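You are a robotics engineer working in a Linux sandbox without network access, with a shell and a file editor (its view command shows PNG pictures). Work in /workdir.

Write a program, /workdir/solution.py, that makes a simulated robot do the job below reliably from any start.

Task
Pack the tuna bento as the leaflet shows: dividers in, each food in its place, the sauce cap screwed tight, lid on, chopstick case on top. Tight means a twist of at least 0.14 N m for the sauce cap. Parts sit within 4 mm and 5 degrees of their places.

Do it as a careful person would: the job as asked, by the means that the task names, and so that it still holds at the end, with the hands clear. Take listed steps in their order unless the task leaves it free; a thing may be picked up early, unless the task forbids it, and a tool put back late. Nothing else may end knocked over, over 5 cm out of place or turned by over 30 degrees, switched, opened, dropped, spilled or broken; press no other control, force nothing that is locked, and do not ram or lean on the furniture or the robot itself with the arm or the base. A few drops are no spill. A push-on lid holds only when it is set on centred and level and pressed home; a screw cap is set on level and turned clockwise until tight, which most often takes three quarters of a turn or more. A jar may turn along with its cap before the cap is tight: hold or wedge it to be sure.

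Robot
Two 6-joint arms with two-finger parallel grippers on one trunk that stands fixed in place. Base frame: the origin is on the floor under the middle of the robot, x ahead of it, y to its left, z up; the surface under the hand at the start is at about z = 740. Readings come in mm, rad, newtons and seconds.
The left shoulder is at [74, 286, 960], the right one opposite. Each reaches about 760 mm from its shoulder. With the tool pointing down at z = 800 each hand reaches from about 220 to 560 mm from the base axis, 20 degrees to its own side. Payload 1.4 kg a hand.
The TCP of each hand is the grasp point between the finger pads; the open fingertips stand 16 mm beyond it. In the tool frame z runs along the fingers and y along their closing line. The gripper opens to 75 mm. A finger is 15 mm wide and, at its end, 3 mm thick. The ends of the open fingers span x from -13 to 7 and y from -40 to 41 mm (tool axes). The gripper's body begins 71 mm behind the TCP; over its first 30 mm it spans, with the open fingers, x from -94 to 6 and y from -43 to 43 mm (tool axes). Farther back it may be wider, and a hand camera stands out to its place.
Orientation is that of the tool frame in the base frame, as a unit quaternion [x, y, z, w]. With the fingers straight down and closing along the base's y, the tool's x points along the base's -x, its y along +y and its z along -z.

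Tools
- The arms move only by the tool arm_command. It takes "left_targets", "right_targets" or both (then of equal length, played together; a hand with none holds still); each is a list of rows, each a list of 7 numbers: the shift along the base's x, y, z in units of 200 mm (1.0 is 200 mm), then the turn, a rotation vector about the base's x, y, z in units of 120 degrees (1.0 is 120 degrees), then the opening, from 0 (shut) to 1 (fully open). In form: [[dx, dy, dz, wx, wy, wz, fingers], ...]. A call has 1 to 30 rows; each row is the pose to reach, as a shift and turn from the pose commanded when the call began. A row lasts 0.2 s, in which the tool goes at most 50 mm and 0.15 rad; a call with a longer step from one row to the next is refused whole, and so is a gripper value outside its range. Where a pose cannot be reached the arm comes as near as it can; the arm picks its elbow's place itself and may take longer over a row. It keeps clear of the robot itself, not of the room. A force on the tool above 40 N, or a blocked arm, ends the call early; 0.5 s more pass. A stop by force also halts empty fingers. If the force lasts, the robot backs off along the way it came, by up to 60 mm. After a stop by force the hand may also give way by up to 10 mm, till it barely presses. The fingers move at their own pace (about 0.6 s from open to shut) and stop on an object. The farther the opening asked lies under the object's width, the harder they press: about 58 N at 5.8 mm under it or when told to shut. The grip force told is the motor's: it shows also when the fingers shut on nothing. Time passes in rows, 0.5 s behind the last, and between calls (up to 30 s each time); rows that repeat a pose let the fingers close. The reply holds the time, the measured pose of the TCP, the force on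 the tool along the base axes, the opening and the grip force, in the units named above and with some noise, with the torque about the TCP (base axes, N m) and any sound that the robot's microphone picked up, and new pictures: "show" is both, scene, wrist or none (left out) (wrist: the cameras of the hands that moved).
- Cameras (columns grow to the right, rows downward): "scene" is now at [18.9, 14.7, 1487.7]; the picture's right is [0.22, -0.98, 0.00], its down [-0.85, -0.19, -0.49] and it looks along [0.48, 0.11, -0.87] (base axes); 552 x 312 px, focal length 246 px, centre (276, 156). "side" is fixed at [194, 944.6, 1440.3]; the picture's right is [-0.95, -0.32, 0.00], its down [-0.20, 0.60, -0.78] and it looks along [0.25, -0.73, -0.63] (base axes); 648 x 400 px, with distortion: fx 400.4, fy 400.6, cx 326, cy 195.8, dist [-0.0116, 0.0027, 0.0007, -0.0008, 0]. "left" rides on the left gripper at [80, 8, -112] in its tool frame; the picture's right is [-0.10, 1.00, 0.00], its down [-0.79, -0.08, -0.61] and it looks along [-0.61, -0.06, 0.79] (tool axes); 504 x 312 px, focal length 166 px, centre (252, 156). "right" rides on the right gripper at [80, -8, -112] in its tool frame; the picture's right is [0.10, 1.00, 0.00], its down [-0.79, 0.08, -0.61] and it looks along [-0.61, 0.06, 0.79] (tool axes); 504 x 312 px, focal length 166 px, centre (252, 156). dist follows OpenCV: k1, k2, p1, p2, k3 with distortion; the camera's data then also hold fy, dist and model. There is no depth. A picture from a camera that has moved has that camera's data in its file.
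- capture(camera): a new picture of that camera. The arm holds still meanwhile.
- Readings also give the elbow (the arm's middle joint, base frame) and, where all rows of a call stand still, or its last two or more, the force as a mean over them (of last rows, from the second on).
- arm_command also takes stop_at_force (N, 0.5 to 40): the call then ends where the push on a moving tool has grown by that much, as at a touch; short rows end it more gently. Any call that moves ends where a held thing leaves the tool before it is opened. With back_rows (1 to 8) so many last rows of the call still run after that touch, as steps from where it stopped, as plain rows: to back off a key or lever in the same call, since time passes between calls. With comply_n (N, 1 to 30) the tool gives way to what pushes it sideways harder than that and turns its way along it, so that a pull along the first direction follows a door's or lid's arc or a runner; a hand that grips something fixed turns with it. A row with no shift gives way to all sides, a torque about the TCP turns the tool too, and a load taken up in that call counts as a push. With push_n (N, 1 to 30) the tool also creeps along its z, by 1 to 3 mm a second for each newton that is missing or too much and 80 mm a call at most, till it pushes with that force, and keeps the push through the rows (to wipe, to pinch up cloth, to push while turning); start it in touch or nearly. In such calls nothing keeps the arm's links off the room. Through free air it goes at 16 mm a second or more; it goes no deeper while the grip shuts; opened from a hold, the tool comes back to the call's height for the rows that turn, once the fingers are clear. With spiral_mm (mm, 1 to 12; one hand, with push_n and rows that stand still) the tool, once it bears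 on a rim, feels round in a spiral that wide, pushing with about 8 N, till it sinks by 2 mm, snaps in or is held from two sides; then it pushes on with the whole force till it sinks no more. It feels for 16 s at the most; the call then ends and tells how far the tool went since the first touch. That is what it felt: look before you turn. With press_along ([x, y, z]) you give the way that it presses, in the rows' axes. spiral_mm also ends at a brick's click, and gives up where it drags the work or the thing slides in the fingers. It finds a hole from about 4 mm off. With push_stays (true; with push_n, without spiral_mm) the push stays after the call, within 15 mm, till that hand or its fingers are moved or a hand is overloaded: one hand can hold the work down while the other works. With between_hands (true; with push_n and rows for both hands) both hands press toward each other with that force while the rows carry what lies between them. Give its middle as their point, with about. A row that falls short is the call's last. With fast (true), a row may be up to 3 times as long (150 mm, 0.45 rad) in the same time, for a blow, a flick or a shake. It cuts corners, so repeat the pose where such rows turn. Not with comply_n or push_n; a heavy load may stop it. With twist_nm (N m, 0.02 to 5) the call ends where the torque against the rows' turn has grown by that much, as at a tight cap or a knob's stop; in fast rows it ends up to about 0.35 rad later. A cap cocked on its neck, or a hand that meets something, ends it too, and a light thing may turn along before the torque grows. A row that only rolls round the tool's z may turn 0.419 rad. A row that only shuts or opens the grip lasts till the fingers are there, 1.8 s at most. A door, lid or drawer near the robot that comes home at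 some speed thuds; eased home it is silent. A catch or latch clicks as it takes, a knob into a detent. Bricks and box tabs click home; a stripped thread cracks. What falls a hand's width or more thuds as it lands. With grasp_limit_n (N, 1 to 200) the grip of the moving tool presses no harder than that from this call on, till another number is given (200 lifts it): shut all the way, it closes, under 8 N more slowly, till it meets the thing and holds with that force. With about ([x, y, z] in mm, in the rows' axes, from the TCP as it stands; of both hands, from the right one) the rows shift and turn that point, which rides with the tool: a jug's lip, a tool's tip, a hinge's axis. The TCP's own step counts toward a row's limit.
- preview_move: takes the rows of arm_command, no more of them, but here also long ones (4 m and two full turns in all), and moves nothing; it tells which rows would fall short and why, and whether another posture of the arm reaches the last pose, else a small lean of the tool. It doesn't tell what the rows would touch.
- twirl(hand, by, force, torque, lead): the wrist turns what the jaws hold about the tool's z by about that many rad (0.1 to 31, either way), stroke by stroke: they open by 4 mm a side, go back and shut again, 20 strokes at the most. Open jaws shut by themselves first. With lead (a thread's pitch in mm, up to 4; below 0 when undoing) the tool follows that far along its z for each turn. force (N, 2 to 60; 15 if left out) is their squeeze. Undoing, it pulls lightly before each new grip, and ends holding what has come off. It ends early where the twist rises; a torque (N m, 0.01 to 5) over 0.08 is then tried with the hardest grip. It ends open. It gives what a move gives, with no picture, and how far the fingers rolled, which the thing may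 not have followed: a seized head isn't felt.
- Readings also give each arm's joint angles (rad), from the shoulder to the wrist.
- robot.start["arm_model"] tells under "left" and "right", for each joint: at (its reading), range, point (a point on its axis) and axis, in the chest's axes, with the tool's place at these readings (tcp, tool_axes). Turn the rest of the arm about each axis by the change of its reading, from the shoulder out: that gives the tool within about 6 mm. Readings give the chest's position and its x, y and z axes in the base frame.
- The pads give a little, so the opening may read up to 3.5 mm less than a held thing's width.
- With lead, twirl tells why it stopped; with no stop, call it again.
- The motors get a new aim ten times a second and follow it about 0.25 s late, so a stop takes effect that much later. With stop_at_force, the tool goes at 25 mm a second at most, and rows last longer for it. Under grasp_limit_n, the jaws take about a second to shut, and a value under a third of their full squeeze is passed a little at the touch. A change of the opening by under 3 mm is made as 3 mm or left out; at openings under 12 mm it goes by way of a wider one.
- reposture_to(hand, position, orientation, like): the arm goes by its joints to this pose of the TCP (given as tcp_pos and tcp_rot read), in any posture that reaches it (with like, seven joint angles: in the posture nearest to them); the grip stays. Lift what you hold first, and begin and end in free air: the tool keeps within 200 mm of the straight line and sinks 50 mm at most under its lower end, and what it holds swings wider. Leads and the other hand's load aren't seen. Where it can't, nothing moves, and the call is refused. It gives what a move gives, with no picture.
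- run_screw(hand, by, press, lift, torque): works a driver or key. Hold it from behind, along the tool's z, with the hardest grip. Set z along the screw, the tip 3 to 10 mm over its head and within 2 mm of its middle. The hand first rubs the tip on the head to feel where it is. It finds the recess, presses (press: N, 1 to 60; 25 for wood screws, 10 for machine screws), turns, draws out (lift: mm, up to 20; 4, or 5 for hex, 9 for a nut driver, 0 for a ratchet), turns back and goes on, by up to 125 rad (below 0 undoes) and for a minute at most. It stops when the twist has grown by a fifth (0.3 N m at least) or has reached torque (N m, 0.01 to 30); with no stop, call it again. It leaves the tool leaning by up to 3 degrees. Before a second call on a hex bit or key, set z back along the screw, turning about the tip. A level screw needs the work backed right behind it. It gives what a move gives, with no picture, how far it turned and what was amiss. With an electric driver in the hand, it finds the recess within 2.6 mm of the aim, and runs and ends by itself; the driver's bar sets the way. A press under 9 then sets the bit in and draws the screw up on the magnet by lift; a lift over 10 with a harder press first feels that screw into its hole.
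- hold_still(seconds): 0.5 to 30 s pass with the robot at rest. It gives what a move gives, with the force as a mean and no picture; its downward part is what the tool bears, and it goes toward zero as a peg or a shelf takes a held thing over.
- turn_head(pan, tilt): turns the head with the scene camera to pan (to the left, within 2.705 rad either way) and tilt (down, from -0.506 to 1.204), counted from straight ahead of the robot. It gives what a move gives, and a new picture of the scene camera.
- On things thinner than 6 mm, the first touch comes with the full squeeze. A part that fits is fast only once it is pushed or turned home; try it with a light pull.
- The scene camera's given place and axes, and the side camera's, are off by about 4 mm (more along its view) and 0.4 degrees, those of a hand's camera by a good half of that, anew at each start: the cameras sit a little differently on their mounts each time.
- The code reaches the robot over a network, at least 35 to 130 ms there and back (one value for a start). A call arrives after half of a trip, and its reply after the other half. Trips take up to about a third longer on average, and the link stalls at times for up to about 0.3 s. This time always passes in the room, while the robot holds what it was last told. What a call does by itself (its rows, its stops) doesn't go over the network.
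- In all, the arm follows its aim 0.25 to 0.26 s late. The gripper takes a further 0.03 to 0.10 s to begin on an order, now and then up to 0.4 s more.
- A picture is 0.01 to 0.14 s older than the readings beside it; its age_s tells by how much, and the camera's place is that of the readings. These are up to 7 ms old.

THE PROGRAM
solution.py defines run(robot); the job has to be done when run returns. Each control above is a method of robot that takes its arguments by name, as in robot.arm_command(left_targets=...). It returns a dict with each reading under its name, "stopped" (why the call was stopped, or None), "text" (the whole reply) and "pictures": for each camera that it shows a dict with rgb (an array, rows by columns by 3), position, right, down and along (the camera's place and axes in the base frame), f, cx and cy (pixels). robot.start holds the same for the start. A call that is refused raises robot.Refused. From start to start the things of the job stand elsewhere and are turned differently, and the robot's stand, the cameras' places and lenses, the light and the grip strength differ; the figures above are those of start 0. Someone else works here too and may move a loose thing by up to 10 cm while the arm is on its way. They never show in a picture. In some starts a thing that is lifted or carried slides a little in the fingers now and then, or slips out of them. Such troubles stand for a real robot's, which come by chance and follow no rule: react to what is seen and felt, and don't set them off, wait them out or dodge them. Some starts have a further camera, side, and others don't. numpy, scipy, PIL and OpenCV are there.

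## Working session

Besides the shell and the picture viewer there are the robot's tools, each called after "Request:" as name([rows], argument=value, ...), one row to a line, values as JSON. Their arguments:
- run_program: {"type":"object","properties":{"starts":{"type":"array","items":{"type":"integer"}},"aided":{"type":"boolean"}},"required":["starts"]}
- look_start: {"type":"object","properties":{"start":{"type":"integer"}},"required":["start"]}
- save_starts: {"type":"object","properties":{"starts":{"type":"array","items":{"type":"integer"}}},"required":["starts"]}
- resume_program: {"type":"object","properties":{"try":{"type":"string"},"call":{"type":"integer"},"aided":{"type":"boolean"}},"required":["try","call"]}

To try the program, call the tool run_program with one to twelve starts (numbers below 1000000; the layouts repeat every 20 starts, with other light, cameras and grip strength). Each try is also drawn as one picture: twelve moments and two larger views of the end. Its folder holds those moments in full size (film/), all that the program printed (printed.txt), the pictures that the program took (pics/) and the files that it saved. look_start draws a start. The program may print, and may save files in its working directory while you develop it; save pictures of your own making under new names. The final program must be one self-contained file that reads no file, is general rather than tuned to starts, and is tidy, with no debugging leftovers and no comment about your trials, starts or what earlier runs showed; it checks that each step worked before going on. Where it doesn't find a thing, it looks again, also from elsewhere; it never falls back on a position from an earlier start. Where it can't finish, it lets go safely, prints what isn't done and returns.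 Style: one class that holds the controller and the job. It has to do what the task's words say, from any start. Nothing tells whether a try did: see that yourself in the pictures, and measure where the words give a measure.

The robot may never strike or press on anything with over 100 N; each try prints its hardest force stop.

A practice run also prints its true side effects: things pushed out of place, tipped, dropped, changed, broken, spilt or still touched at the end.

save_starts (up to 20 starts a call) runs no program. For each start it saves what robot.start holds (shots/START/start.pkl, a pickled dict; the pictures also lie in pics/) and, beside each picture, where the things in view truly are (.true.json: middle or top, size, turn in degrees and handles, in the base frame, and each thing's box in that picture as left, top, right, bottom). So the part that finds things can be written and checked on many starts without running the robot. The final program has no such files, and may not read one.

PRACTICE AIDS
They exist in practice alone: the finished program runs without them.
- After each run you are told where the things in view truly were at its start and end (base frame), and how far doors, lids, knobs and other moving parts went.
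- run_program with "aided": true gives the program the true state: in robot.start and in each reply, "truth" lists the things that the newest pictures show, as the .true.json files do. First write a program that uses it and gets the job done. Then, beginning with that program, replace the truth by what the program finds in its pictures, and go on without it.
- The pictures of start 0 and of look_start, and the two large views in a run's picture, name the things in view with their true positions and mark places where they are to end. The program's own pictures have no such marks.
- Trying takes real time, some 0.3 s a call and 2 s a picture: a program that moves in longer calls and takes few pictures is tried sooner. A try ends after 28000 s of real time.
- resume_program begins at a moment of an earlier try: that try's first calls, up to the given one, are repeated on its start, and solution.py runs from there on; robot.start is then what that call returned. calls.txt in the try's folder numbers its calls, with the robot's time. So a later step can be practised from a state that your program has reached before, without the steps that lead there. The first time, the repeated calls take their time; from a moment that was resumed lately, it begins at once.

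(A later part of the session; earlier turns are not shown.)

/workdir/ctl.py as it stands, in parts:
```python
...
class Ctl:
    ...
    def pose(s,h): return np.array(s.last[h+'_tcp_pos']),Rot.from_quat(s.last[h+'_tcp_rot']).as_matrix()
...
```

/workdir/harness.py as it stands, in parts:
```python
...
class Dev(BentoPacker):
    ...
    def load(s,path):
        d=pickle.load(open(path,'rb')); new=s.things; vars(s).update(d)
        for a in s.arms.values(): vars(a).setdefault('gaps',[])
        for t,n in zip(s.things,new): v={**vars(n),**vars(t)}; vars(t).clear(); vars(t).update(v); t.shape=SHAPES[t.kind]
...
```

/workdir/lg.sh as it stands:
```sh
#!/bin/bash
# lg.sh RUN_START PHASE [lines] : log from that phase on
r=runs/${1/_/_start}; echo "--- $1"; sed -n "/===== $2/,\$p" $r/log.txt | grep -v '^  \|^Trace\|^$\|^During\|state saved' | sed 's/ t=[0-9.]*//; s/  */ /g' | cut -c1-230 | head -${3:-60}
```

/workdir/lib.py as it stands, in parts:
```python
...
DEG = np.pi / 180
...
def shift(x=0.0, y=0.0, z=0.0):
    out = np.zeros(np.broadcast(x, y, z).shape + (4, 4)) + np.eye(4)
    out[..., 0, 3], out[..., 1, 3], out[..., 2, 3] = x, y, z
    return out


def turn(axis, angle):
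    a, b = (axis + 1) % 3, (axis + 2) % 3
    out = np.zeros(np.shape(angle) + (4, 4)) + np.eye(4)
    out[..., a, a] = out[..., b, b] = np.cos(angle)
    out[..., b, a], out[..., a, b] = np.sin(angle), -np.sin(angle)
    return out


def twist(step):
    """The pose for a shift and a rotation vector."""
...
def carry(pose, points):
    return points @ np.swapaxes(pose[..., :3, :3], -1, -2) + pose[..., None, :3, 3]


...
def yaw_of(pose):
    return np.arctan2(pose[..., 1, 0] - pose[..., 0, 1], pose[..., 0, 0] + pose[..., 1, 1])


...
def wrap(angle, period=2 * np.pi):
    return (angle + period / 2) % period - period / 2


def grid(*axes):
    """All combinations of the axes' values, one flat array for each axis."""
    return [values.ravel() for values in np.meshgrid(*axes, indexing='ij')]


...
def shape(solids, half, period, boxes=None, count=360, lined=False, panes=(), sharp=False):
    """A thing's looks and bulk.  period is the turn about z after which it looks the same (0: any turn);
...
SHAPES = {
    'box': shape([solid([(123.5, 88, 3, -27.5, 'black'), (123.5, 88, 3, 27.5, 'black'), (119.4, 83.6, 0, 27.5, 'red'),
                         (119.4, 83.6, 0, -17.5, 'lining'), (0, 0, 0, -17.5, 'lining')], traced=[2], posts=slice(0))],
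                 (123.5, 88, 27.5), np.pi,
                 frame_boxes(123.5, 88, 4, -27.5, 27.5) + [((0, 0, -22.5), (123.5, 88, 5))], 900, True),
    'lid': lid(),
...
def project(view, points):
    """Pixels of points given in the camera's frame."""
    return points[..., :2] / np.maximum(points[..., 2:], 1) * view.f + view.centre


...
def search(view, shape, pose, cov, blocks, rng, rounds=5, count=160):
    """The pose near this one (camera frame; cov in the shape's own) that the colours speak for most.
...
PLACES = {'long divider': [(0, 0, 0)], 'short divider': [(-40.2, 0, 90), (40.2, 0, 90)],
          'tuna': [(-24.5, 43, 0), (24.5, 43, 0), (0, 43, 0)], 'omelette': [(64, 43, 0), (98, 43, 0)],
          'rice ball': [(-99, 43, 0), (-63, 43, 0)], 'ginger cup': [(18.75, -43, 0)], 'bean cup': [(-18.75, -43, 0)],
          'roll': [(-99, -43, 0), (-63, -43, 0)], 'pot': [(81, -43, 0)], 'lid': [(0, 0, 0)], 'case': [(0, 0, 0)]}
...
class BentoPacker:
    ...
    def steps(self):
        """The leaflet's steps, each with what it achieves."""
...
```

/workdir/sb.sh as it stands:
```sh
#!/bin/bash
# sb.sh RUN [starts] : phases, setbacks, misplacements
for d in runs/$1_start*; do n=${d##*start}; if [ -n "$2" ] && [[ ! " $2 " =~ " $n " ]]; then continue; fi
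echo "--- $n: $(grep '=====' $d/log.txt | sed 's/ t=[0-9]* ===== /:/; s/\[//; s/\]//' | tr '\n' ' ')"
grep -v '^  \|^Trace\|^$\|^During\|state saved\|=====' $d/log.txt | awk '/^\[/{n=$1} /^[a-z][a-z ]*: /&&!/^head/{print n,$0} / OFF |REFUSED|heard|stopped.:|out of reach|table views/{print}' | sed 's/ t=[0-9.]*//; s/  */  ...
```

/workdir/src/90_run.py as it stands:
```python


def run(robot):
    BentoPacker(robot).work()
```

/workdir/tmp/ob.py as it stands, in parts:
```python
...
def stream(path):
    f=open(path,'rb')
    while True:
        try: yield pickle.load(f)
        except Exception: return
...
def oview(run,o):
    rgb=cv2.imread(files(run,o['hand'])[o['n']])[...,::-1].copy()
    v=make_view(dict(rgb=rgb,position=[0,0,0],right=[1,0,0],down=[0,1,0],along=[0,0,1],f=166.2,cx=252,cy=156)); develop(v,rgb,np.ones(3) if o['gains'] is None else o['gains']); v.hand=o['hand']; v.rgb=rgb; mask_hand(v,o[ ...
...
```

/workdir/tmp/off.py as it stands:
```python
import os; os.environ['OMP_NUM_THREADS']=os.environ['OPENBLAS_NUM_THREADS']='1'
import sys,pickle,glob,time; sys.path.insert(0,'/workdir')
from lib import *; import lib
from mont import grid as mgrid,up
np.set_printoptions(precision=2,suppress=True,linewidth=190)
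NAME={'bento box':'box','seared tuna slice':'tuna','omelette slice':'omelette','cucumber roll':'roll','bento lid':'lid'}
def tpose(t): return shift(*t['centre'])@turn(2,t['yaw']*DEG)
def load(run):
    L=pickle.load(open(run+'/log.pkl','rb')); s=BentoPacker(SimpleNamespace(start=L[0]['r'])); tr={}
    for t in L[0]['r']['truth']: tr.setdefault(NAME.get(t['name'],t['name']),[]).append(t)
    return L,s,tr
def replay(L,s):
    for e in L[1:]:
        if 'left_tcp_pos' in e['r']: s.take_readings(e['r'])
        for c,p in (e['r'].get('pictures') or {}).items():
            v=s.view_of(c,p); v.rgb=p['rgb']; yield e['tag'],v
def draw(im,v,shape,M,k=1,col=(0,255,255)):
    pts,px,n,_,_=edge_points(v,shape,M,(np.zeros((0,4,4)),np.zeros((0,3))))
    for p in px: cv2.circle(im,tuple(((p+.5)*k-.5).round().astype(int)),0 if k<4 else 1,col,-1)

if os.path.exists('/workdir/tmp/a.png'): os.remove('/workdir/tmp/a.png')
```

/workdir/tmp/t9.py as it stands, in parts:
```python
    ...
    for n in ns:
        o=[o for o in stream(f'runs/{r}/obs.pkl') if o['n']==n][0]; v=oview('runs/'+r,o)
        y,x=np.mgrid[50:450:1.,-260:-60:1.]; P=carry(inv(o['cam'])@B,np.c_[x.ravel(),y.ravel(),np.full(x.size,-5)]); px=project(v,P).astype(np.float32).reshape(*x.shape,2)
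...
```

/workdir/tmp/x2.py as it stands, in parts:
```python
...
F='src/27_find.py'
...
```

```bash
cd /workdir && sed -i "s/grep '=====' \$d/grep '\] t=.*=====' \$d/" sb.sh && cat > tmp/s9.py <<'E'
import re,glob,sys,numpy as np,collections
np.set_printoptions(precision=1,suppress=True,linewidth=170)
R=collections.defaultdict(list); F=collections.defaultdict(list)
for f in sorted(glob.glob(f'runs/{sys.argv[1]}_start*/log.txt')):
    rel=None; kind=None
    for l in open(f):
        m=re.search(r'PICK (.*?) (left|right)',l)
        if m: kind=m[1]
        m=re.search(r' release \[(.*?)\]',l)
        if m: rel=np.array(m[1].split(),float)
        m=re.search(r'^\[(\d+)\].* (SITS|OFF) (.*?) \[(.*?)\] yaw (\S+) tilt (\S+) true \[(.*?)\] yaw (\S+) tilt (\S+)',l)
        if m:
            e=np.array(m[4].split(),float); t=np.array(m[7].split(),float)
            if norm:=np.linalg.norm(e-t)<8:
                R[m[3]].append(np.r_[e[:2]-t[:2]])
                if rel is not None and m[3]==kind: F[m[3]].append(np.r_[t[:2],e[:2]-t[:2],np.linalg.norm(rel[:2]),float(m[8])]); rel=None
for k in R:
    a=np.array(R[k]); b=np.array(F[k]) if F[k] else np.zeros((1,6)); d=np.linalg.norm(b[:,:2],axis=1)
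    print(f'{k:14s} n {len(a):3d} est-true mean {a.mean(0)} sd {a.std(0)} max {np.linalg.norm(a,axis=1).max():.1f} | fresh n {len(b)} true mean {b[:,:2].mean(0)} sd {b[:,:2].std(0)} >3: {(d>3).sum()} >4: {(d>4).sum()} | fresh est-true sd {b[:,2:4].std(0)} release miss {b[:,4].mean():.1f}')
E
python tmp/s9.py 031; ./lg.sh 031_0 omelette 44
```

```text
long divider   n   6 est-true mean [0.5 0. ] sd [0.8 0. ] max 1.0 | fresh n 6 true mean [-0.5  0. ] sd [0.8 0. ] >3: 0 >4: 0 | fresh est-true sd [0.8 0. ] release miss 0.6
short divider  n  12 est-true mean [-0.1 -0.2] sd [0.8 0.7] max 1.4 | fresh n 12 true mean [0.1 0.2] sd [0.8 0.7] >3: 0 >4: 0 | fresh est-true sd [0.8 0.7] release miss 0.7
tuna           n  72 est-true mean [-0.2  0.4] sd [1.7 0.9] max 4.5 | fresh n 32 true mean [ 0.8 -0.4] sd [1.5 1.4] >3: 4 >4: 0 | fresh est-true sd [1.7 0.9] release miss 0.8
omelette       n  32 est-true mean [1.3 0.3] sd [1.3 1. ] max 5.2 | fresh n 19 true mean [-0.4 -0.3] sd [1.1 1.1] >3: 1 >4: 0 | fresh est-true sd [1.3 1.1] release miss 0.8
rice ball      n  17 est-true mean [-0.9  0.4] sd [1.  0.8] max 3.0 | fresh n 12 true mean [ 1.2 -1.2] sd [1.9 1.4] >3: 6 >4: 2 | fresh est-true sd [0.9 0.7] release miss 0.9
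ginger cup     n  14 est-true mean [-0.2 -0.8] sd [1.5 1.1] max 3.1 | fresh n 6 true mean [-1.3  0.3] sd [1.5 0.9] >3: 0 >4: 0 | fresh est-true sd [0.9 1.6] release miss 0.9
bean cup       n   9 est-true mean [-0.8 -0.6] sd [1.6 1.1] max 3.7 | fresh n 6 true mean [ 1.3 -0.5] sd [1.1 0.5] >3: 0 >4: 0 | fresh est-true sd [1.8 1.3] release miss 0.9
roll           n   9 est-true mean [-1.6 -1.2] sd [1.  0.4] max 3.9 | fresh n 6 true mean [2.2 2. ] sd [1.3 1.4] >3: 4 >4: 4 | fresh est-true sd [1.1 0.4] release miss 0.7
--- 031_0
[393] ===== omelette
[393] PICK omelette right [ 554.4 -261.6 761.2] tilt 0 tool tilt 0 askew 0 open 62/42 cost 0.1/1.1 -> [392.5 61.9 761. ] yaw 140 tilt 0
[401] grasp miss [ 0.6 0.9 2.1 -0.3 0. -0.7] width 40.2 force 6.3
[409] PICK omelette left [394.2 61.7 761. ] tilt 0 tool tilt 0 askew 0 open 62/42 cost 0.4/0.9 -> [547.3 220.8 770.9] yaw 88 tilt 0
[412] see omelette FAILED -1.00 0.01
[412] see omelette FAILED -0.99 0.01
placing the omelette: the omelette is not where it was
[412] setback 1
[417] look for omelette [394.2 61.7 761. ] 30 from 413 FAILED 
[423] look for omelette [394.2 61.7 761. ] 140 from 417 ok 2.24 2.12 2.08 tilt 0
[429] look for omelette [431.9 -9.8 761.2] 30 from 423 ok 1.31 1.31 1.26 tilt 90
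[429] PICK omelette right [431.6 -10.4 762.3] tilt 90 tool tilt 33 askew 0 open 62/42 cost 1.3/3.3 -> [392.5 61.9 763.5] yaw -0 tilt 12
[440] grasp miss [-1.5 -3.2 2.9 0.5 0.5 0.3] width 38.7 force 7.0
[450] PICK omelette left [394.4 64.5 761.1] tilt 0 tool tilt 0 askew 0 open 62/42 cost 0.4/0.9 -> [547.1 221. 770.9] yaw -92 tilt 0
[458] grasp miss [ 1. 0.1 0. 0. -0.1 0.7] width 39.2 force 6.2
[462] see tuna box FAILED 0.47 0.96
[462] see tuna box FAILED 0.66 0.98
[468] release [ 1.1 -0.5 2.2 -0. -0.1 -0. ] width 39.0
[472] SITS omelette [ 1.4 0.6 -0. ] yaw 0.3 tilt 0.0 true [-2. 0. 2.] yaw -74 tilt 90
[472] PICK omelette right [ 492.9 -346.4 761.1] tilt 0 tool tilt 0 askew 0 open 62/42 cost 0.1/1.1 -> [392.5 61.9 761. ] yaw 140 tilt 0
[481] grasp miss [ 0.1 -1.2 1. 0.4 -0.1 -0. ] width 37.9 force 6.7
[490] PICK omelette left [394. 60.5 761. ] tilt 0 tool tilt 0 askew 0 open 62/42 cost 0.4/0.8 -> [545.8 187.9 771. ] yaw -92 tilt 0
[501] grasp miss [ 0.8 -0.8 0. 0.1 -0.1 0.1] width 37.8 force 7.6
[511] release [ 0.2 1. 3.3 0. 0.1 -0.2] width 37.8
[515] SITS omelette [-0.9 -0.4 -0.1] yaw 0.4 tilt 1.2 true [-2. 0. 2.] yaw -84 tilt 90
[515] OFF omelette [ 2.8 0.7 -0.1] yaw -0.5 tilt 0.1 true [0. 1. 0.] yaw 0 tilt 0
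[515] PICK omelette left [547. 185.5 770.9] tilt 0 tool tilt 0 askew 0 open 50/42 cost 0.8/1.3 -> [546.4 188.3 771. ] yaw -92 tilt 0
[533] grasp miss [ 0.9 0.8 0.7 0. 0.3 -0.1] width 38.6 force 3.6
[542] release [ 0.6 0.4 3.4 0.1 -0. -0.2] width 38.6
[546] OFF omelette [ 2.3 2.5 -0.1] yaw 0.6 tilt 0.2 true [-1. 1. 0.] yaw 0 tilt 0
[546] PICK omelette left [549.5 186.2 770.9] tilt 0 tool tilt 0 askew 0 open 50/42 cost 0.8/1.3 -> [547. 188.6 771. ] yaw -92 tilt 0
[566] grasp miss [-0.1 0.7 0.9 -0.2 0.2 -0.1] width 38.4 force 4.3
[582] see box FAILED 0.19 0.43
[582] release [-0. 0. 2. -0.1 -0.2 -0.1] width 38.4
[586] OFF omelette [ 2.7 3.6 -0.2] yaw -0.5 tilt 0.2 true [-1. -0. 0.] yaw 0 tilt 0
[586] PICK omelette left [550.1 185.5 770.9] tilt 0 tool tilt 0 askew 0 open 50/42 cost 1.1/1.6 -> [546.6 188.3 771. ] yaw -92 tilt 0
[595] grasp miss [ 0.2 -0.1 -1.5 0.1 0.2 -0. ] width 37.8 force 7.4
[604] see box FAILED 0.20 0.45
[604] release [ 0.5 0.9 3.5 0.2 -0.1 -0. ] width 37.8
[608] OFF omelette [-1.5 -1.3 0.1] yaw 1.5 tilt 4.5 true [-2. 0. 2.] yaw -84 tilt 90
[608] PICK omelette left [546.8 224.5 771.1] tilt 5 tool tilt 4 askew 0 open 56/42 cost 0.8/1.4 -> [548.1 222.9 771. ] yaw -92 tilt 0
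[612] see tuna box FAILED 0.61 0.95
[612] see tuna box FAILED 0.69 0.96
[622] grasp miss [-0.6 0. -1.2 -0.7 -0.4 0.2] width 39.2 force 6.7
```

```bash
cd /workdir && cat > tmp/v3.py <<'E'
"""v3.py RUN_S:N:kind ... -> zoom raw|overlay with all fits of that picture"""
from ob import *
ims=[]; k=5; c=38
for a in sys.argv[1:]:
    r,n,kind=a.split(':'); run='runs/'+r.replace('_','_start'); O=[o for o in stream(run+'/obs.pkl') if o['n']==int(n)]
    T=[o for o in O if kind in o['kind']]; t=min(T,key=lambda o:norm(project(oview(run,o),o['M1'][:3,3])-[252,60])) if len(T)>1 else T[0]
    v=oview(run,t); im=up(v.rgb,k); ov=im.copy()
    for o in O: draw(ov,v,SHAPES[o['kind']],o['M1'],k,(0,255,255) if o['ok'] else (0,0,255))
    u,w=np.clip(project(v,t['M1'][:3,3]),c,[504-c,312-c]).astype(int); cut=lambda i:i[(w-c)*k:(w+c)*k,(u-c)*k:(u+c)*k].copy()
    x=np.hstack([cut(im),cut(ov)]); cv2.putText(x,a,(3,14),0,.5,(255,255,0),1); ims.append(x)
mgrid(ims,2)
E
python tmp/v3.py 031_0:515:omel 031_0:586:omel 031_3:481:tuna 031_3:522:tuna 031_1:295:tuna 031_7:906:bean
```

```text
(no output)
```

View /workdir/tmp/a.png

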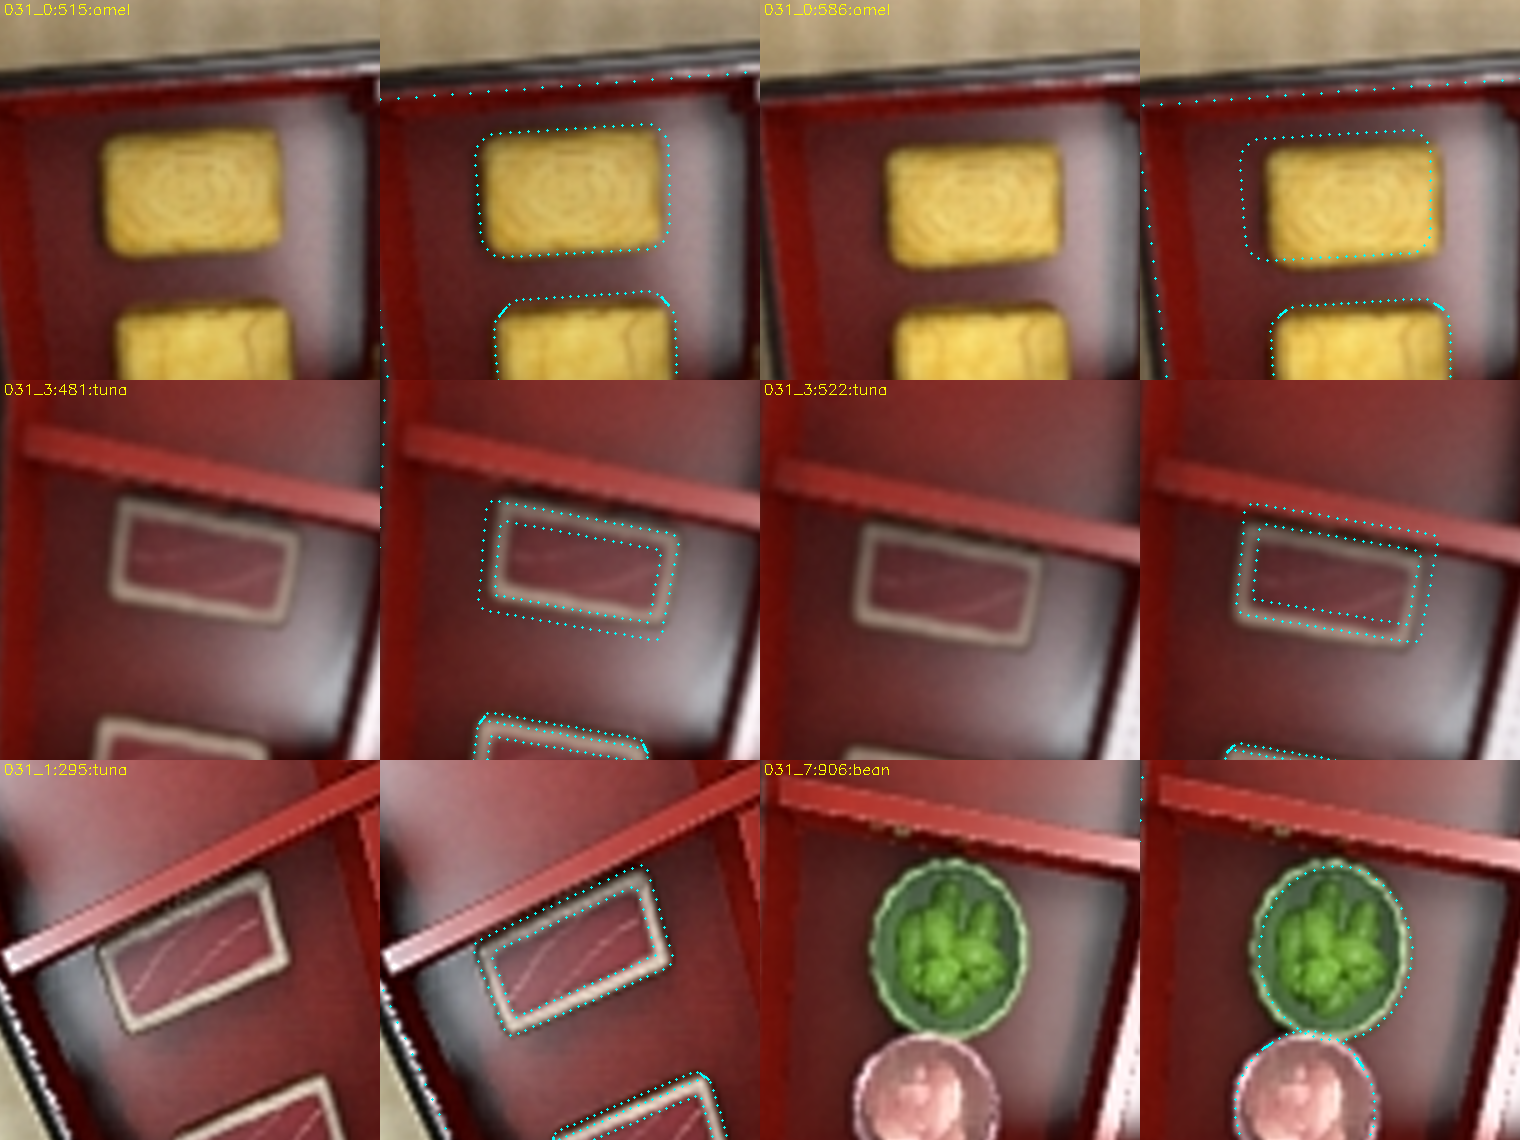

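```bash
cd /workdir && sed -n 1,62p src/15_vision.py && cat > tmp/i1.py <<'E'
from ob import *
import re,collections
np.set_printoptions(precision=1,suppress=True,linewidth=170)
def samples(run_id):
    out=[]
    for run in sorted(glob.glob(f'runs/{run_id}_start*')):
        O=collections.defaultdict(list)
        for o in stream(run+'/obs.pkl'): O[o['n']].append(o)
        for l in open(run+'/log.txt'):
            m=re.search(r'^\[(\d+)\].* (SITS|OFF) (.*?) \[(.*?)\] yaw (\S+) tilt (\S+) true \[(.*?)\] yaw (\S+) tilt (\S+)',l)
            if not m or 'divider' in m[3] or float(m[9])>10: continue
            n=int(m[1]); e=np.array(m[4].split(),float); t=np.array(m[7].split(),float)
            B=[o for o in O[n] if o['kind']=='box' and o['ok']]; T=[o for o in O[n] if o['kind']==m[3] and o['ok']]
            if not B or not T or norm(e-t)>8: continue
            best=None
            for o in T:
                P=inv(B[-1]['M1'])@o['M1']
                for f in (0,np.pi):
                    for x,y,_ in PLACES[m[3]]:
                        pl=turn(2,f)@shift(x,y,P[2,3]); d=norm((inv(pl)@P)[:2,3]-e[:2])
                        if best is None or d<best[0]: best=d,o,pl
            d,o,pl=best
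            if d>1.2: continue
            eye=inv(o['M1'])[:3,3]
            out.append(dict(run=run,n=n,kind=m[3],o=o,box=B[-1]['M1'],place=pl,e=e,t=t,eyaw=float(m[5]),tyaw=float(m[8]),aside=norm(eye[:2])))
    return out
if __name__=='__main__':
    S=samples('031'); pickle.dump(S,open('tmp/insp.pkl','wb')); print(collections.Counter((s['kind'],s['aside']<15) for s in S))
E
python tmp/i1.py
```

```text
# ---------------------------------------------------------------- pictures

LEVELS = 44
CELL = 3.0
OPPONENT = np.array([[0.7, -0.7, 0], [0.4, 0.4, -0.8], [0.23, 0.23, 0.23]], np.float32)


def colour_features(rgb):
    total = rgb.sum(-1) + 30
    return 100 * np.stack([np.log(total / 480), (rgb[..., 0] - rgb[..., 1]) / total,
                           (rgb[..., 1] - rgb[..., 2]) / total], -1)


def colour_table():
    """For each material and colour bin: from 1 (looks like it) to -1 (looks like something else)."""
    level = (np.arange(LEVELS) + 0.5)**2 * 400 / LEVELS**2
    features = colour_features(np.c_[tuple(grid(level, level, level))])
    fits = []
    for values in COLOURS.values():
        mean, spread, (ya, yb, ab) = np.reshape(values, (3, 3))
        cov = np.outer(spread, spread) * [[1, ya, yb], [ya, 1, ab], [yb, ab, 1]] + np.diag([0, 0.4, 0.4])
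        away = features - mean
        fits.append(-4 * np.log1p((away @ inv(cov) * away).sum(1) / 5) - np.log(np.linalg.det(cov)) / 2)
    fits = np.array(fits)
    rivals = [np.delete(fits, k, 0).max(0).clip(-13) for k in range(len(fits))]
    table = np.clip((fits - rivals + 1.2) / 2.5, -1, 1).astype(np.float32)
    glossy = [table[[MATERIALS.index(name) for name in names]].max(0) for names in GLOSSY.values()]
    red, dark, glare = glossy[0], glossy[-2], np.minimum(glossy[-1], 0.1)
    return np.r_[table, glossy, [np.maximum(dark, glare), 0.6 * dark.clip(0), np.maximum(red, glare)]]


LIKENESS = colour_table()


def board_balance(pixels):
    """Gains that give the board its usual hue, from pixels most of which show it; None if they are too few."""
    pixels = pixels[(pixels[:, 1] > 50) & (pixels[:, 0] < 252)] + 1.0
    hue = pixels / pixels[:, 1:2] / [1.105, 1, 0.765]
    hue = hue[(abs(hue[:, 0] - 1) < 0.2) & (abs(hue[:, 2] - 1) < 0.25)]
    if len(hue) < 150:
        return None
    return 1 / np.median(hue[hue[:, 0] < np.quantile(hue[:, 0], 0.25) + 0.04], 0)


def make_view(picture):
    pose = shift(*picture['position'])
    pose[:3, :3] = Rotation.from_matrix(np.c_[picture['right'], picture['down'], picture['along']]).as_matrix()
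    return SimpleNamespace(pose=pose, hand=None, f=picture['f'], centre=np.array([picture['cx'], picture['cy']]) - 0.5,
                           bins=picture['rgb'].reshape(-1, 3), free=np.ones(picture['rgb'].shape[:2], np.uint8))


def develop(view, rgb, gains):
    """Evens out light and colour cast, and sorts the pixels into colour bins."""
    rgb = rgb.astype(np.float32) * (gains * 105 / rgb.mean()).astype(np.float32)
    level = np.minimum(np.sqrt(cv2.GaussianBlur(rgb, (0, 0), 0.5) / 400) * LEVELS, LEVELS - 1).astype(np.int32)
    view.bins = level.reshape(-1, 3) @ np.array([LEVELS**2, LEVELS, 1], np.int32)
    view.colour = cv2.GaussianBlur(rgb @ OPPONENT.T, (0, 0), 0.6)


def project(view, points):
    """Pixels of points given in the camera's frame."""
    return points[..., :2] / np.maximum(points[..., 2:], 1) * view.f + view.centre
Counter({('tuna', np.True_): 29, ('tuna', np.False_): 27, ('omelette', np.True_): 15, ('rice ball', np.True_): 11, ('ginger cup', np.True_): 6, ('bean cup', np.True_): 6, ('roll', np.True_): 6, ('omelette', np.False_): 5, ('ginger cup', np.False_): 5, ('rice ball', np.False_): 4, ('roll', np.False_): 3, ('bean cup', np.False_): 1})
```

```bash
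cd /workdir && cat > tmp/i2.py <<'E'
from ob import *
import collections
np.set_printoptions(precision=1,suppress=True,linewidth=170)
S=pickle.load(open('tmp/insp.pkl','rb'))
def outline(shape):
    x,y,z=shape.half
    if not shape.period:
        a=np.arange(48)*np.pi/24; n=np.c_[np.cos(a),np.sin(a)]; return n*x,n
    u=np.linspace(-.6,.6,12); o=np.ones(12)
    p=np.r_[np.c_[o*x,u*y],np.c_[u*x,o*y]]; n=np.repeat(np.eye(2),12,0)
    return np.r_[p,-p],np.r_[n,-n]
def measure(view,shape,pose,top,scale=.35,gap=1.,chan=(-.7,.4,1.)):
    """pose: camera frame"""
    p,n=outline(shape); steps=np.arange(-14,12.01,.25)
    bright=np.log(view.green+12)
    step=np.zeros(3); 
    for span in (6,1.5):
        P=pose@twist([step[0],step[1],0,0,0,step[2]])
        xy=p[:,None]+n[:,None]*steps[:,None]; px=project(view,carry(P,np.concatenate([xy,np.full(xy.shape[:2]+(1,),top)],-1).reshape(-1,3))).reshape(len(p),-1,2).astype(np.float32)
        I=cv2.remap(view.green,px[...,0],px[...,1],cv2.INTER_CUBIC,borderMode=cv2.BORDER_REPLICATE)
        k=int(gap*4); fall=np.tanh((np.roll(I,k,1)-np.roll(I,-k,1))/(scale*np.quantile(I[:,40:56],.85)))
        dx,dy,yaw,inset=grid(np.linspace(-span,span,13),np.linspace(-span,span,13),np.linspace(-span,span,7)/50*bool(shape.period),np.arange(-.5,2.6,.5))
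        at=np.c_[dx,dy,yaw,inset]@np.c_[n,p[:,0]*n[:,1]-p[:,1]*n[:,0],-np.ones(len(p))].T
        sc=fall[np.arange(len(p)),np.clip(np.rint((at+14)*4).astype(int),0,len(steps)-1)].mean(1)
        w=np.exp((sc-sc.max())/.012); b=np.average(np.c_[dx,dy,yaw,inset],0,w); step=step+b[:3]
    return pose@twist([step[0],step[1],0,0,0,step[2]]),sc.max(),b[3]
if __name__=='__main__':
  for scale,gap in ((.35,1.),(.6,1.),(.6,1.5),(1.5,1.)):
    R=collections.defaultdict(list)
    for s in S:
        if s['aside']>15: continue
        v=oview(s['run'],s['o']); v.green=cv2.GaussianBlur(v.rgb[...,1].astype(np.float32),(0,0),.6); sh=SHAPES[s['kind']]
        M,sc,ins=measure(v,sh,s['o']['M1'],sh.half[2]*(.3 if 'rice' in s['kind'] else 1),scale,gap)
        d=inv(s['place'])@inv(s['box'])@M; s['new']=d[:2,3]; s['M']=M
        R[s['kind']].append(np.r_[d[:2,3]-s['t'][:2],s['e'][:2]-s['t'][:2],(wrap(yaw_of(d),np.pi)/DEG-s['tyaw'])*bool(sh.period),sc,ins])
    print(scale,gap)
    for k,a in R.items():
        a=np.array(a); print(f'  {k:12s} n {len(a):2d} new mean {a[:,:2].mean(0)} sd {a[:,:2].std(0)} max {norm(a[:,:2],axis=1).max():.1f} yaw {a[:,4].std():.1f} | old {a[:,2:4].mean(0)} sd {a[:,2:4].std(0)} | score min {a[:,5].min():.2f} inset {a[:,6].mean():.1f}')
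E
python tmp/i2.py
```

```text
0.35 1.0
  tuna         n 29 new mean [-0. -0.] sd [1.4 0.6] max 3.5 yaw 0.5 | old [0.2 0.4] sd [1.7 1. ] | score min 0.62 inset 0.8
  omelette     n 15 new mean [ 0.8 -0.1] sd [0.9 0.7] max 2.2 yaw 0.7 | old [1.3 0.7] sd [1.4 0.9] | score min 0.60 inset 1.5
  rice ball    n 11 new mean [-2.   0.4] sd [1.7 0.7] max 6.2 yaw 1.6 | old [-0.9  0.6] sd [0.9 0.7] | score min 0.37 inset 1.3
  ginger cup   n  6 new mean [ 0.1 -0.2] sd [0.9 0.9] max 2.3 yaw 0.0 | old [ 0.6 -0.6] sd [0.9 1.6] | score min 0.43 inset -0.1
  bean cup     n  6 new mean [-0.6 -0.2] sd [1.8 0.7] max 3.3 yaw 0.0 | old [-0.4 -0.5] sd [1.8 1.3] | score min 0.46 inset -0.5
  roll         n  6 new mean [-1.5 -0.9] sd [0.9 0.4] max 3.0 yaw 0.0 | old [-1.3 -1.2] sd [0.7 0.4] | score min 0.65 inset 0.5
0.6 1.0
  tuna         n 29 new mean [-0. -0.] sd [1.4 0.6] max 3.5 yaw 0.5 | old [0.2 0.4] sd [1.7 1. ] | score min 0.43 inset 0.8
  omelette     n 15 new mean [ 0.8 -0.1] sd [0.9 0.7] max 2.2 yaw 0.6 | old [1.3 0.7] sd [1.4 0.9] | score min 0.40 inset 1.5
  rice ball    n 11 new mean [-1.7  0.4] sd [1.8 0.7] max 6.2 yaw 1.2 | old [-0.9  0.6] sd [0.9 0.7] | score min 0.24 inset 1.3
  ginger cup   n  6 new mean [ 0.1 -0.2] sd [0.8 0.7] max 1.6 yaw 0.0 | old [ 0.6 -0.6] sd [0.9 1.6] | score min 0.29 inset -0.2
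  bean cup     n  6 new mean [-0.7 -0.2] sd [1.8 0.6] max 3.3 yaw 0.0 | old [-0.4 -0.5] sd [1.8 1.3] | score min 0.35 inset -0.5
  roll         n  6 new mean [-1.5 -0.9] sd [0.9 0.4] max 3.0 yaw 0.0 | old [-1.3 -1.2] sd [0.7 0.4] | score min 0.44 inset 0.5
0.6 1.5
  tuna         n 29 new mean [-0. -0.] sd [1.4 0.6] max 3.6 yaw 0.5 | old [0.2 0.4] sd [1.7 1. ] | score min 0.44 inset 0.7
  omelette     n 15 new mean [ 0.9 -0.1] sd [0.9 0.7] max 2.2 yaw 0.6 | old [1.3 0.7] sd [1.4 0.9] | score min 0.49 inset 1.6
  rice ball    n 11 new mean [-1.6  0.3] sd [1.7 0.7] max 6.0 yaw 1.2 | old [-0.9  0.6] sd [0.9 0.7] | score min 0.34 inset 1.4
  ginger cup   n  6 new mean [0.5 0.7] sd [1.5 1.1] max 3.0 yaw 0.0 | old [ 0.6 -0.6] sd [0.9 1.6] | score min 0.35 inset 0.6
  bean cup     n  6 new mean [-0.6 -0.1] sd [1.8 0.8] max 3.3 yaw 0.0 | old [-0.4 -0.5] sd [1.8 1.3] | score min 0.37 inset -0.5
  roll         n  6 new mean [-1.5 -0.9] sd [0.9 0.5] max 2.9 yaw 0.0 | old [-1.3 -1.2] sd [0.7 0.4] | score min 0.54 inset 0.5
1.5 1.0
  tuna         n 29 new mean [-0.  0.] sd [1.4 0.7] max 3.5 yaw 0.5 | old [0.2 0.4] sd [1.7 1. ] | score min 0.19 inset 0.7
  omelette     n 15 new mean [ 0.8 -0.2] sd [1.  0.7] max 2.3 yaw 0.5 | old [1.3 0.7] sd [1.4 0.9] | score min 0.17 inset 1.5
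  rice ball    n 11 new mean [-1.2  0.3] sd [1.1 0.7] max 2.9 yaw 0.6 | old [-0.9  0.6] sd [0.9 0.7] | score min 0.12 inset 1.3
  ginger cup   n  6 new mean [ 0.4 -0.1] sd [0.8 0.7] max 1.6 yaw 0.0 | old [ 0.6 -0.6] sd [0.9 1.6] | score min 0.13 inset -0.0
  bean cup     n  6 new mean [-0.7 -0.2] sd [1.8 0.5] max 3.3 yaw 0.0 | old [-0.4 -0.5] sd [1.8 1.3] | score min 0.17 inset -0.5
  roll         n  6 new mean [-1.5 -0.9] sd [0.9 0.4] max 3.0 yaw 0.0 | old [-1.3 -1.2] sd [0.7 0.4] | score min 0.19 inset 0.5
```

```bash
cd /workdir && cat > tmp/i3.py <<'E'
from i2 import *
L=[]
for s in S:
    if s['aside']>15: continue
    v=oview(s['run'],s['o']); v.green=cv2.GaussianBlur(v.rgb[...,1].astype(np.float32),(0,0),.6); sh=SHAPES[s['kind']]
    M,sc,ins=measure(v,sh,s['o']['M1'],sh.half[2]*(.3 if 'rice' in s['kind'] else 1),1.,1.)
    d=inv(s['place'])@inv(s['box'])@M; e=d[:2,3]-s['t'][:2]; L.append((abs(e[0]),e,s,M,v))
L.sort(key=lambda l:-l[0]); ims=[]
for _,e,s,M,v in L[:4]:
    im=up(v.rgb,2); draw(im,v,SHAPES['box'],s['box'],2,(0,255,255)); draw(im,v,SHAPES[s['kind']],M,2,(0,255,0))
    for x in (-40.2,40.2): draw(im,v,SHAPES['short divider'],s['box']@shift(x,0,-.5)@turn(2,np.pi/2),2,(0,255,255))
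    im=im[:,100:900].copy(); cv2.putText(im,f"{s['run'][-6:]} {s['n']} {e} true {s['t']}",(3,14),0,.5,(255,255,0),1); ims.append(im)
mgrid(ims,2)
E
python tmp/i3.py
```

```text
(no output)
```

```bash
cd /workdir && ls && wc -l src/* && cat build.sh && cat exp/j1.py && cat sb.sh lg.sh
```

```text
__pycache__
build.sh
ctl.py
dev.py
exp
geo.py
harness.py
kin.py
lg.sh
lib.py
mk.sh
mock.py
mont.py
pics
runs
sb.sh
shots
solution.py
src
src_ctx4
src_ctx5
src_ctx6
src_ctx7
src_ctx8
src_ctx9
start0
summ.py
tmp
up.py
    75 src/00_head.py
   101 src/05_arm.py
   150 src/10_shapes.py
   217 src/15_vision.py
    55 src/16_room.py
    67 src/17_match.py
    80 src/18_grips.py
   170 src/20_class.py
   161 src/25_track.py
   240 src/27_find.py
   130 src/30_plan.py
   347 src/35_hands.py
   443 src/40_job.py
     4 src/90_run.py
  2240 total
#!/bin/bash
# ./build.sh            -> final solution.py ; ./build.sh exp/NAME.py -> solution.py with dev harness
cd /workdir; cat src/[0-8]*.py > lib.py
if [ -z "$1" ]; then cat lib.py src/90_run.py > solution.py
elif [ "$1" != lib ]; then (echo "import os; os.environ['OMP_NUM_THREADS']=os.environ['OPENBLAS_NUM_THREADS']='1'"; cat lib.py harness.py "$1") > solution.py; fi
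def experiment(s):
    s.quiet=True; go(s,*resume(s))
#!/bin/bash
# sb.sh RUN [starts] : phases, setbacks, misplacements
for d in runs/$1_start*; do n=${d##*start}; if [ -n "$2" ] && [[ ! " $2 " =~ " $n " ]]; then continue; fi
echo "--- $n: $(grep '] t=.*=====' $d/log.txt | sed 's/ t=[0-9]* ===== /:/; s/\[//; s/\]//' | tr '\n' ' ')"
grep -v '^  \|^Trace\|^$\|^During\|state saved\|=====' $d/log.txt | awk '/^\[/{n=$1} /^[a-z][a-z ]*: /&&!/^head/{print n,$0} / OFF |REFUSED|heard|stopped.:|out of reach|table views/{print}' | sed 's/ t=[0-9.]*//; s/  */ /g; s/placing the //' | cut -c1-150; done
#!/bin/bash
# lg.sh RUN_START PHASE [lines] : log from that phase on
r=runs/${1/_/_start}; echo "--- $1"; sed -n "/===== $2/,\$p" $r/log.txt | grep -v '^  \|^Trace\|^$\|^During\|state saved' | sed 's/ t=[0-9.]*//; s/  */ /g' | cut -c1-230 | head -${3:-60}
```

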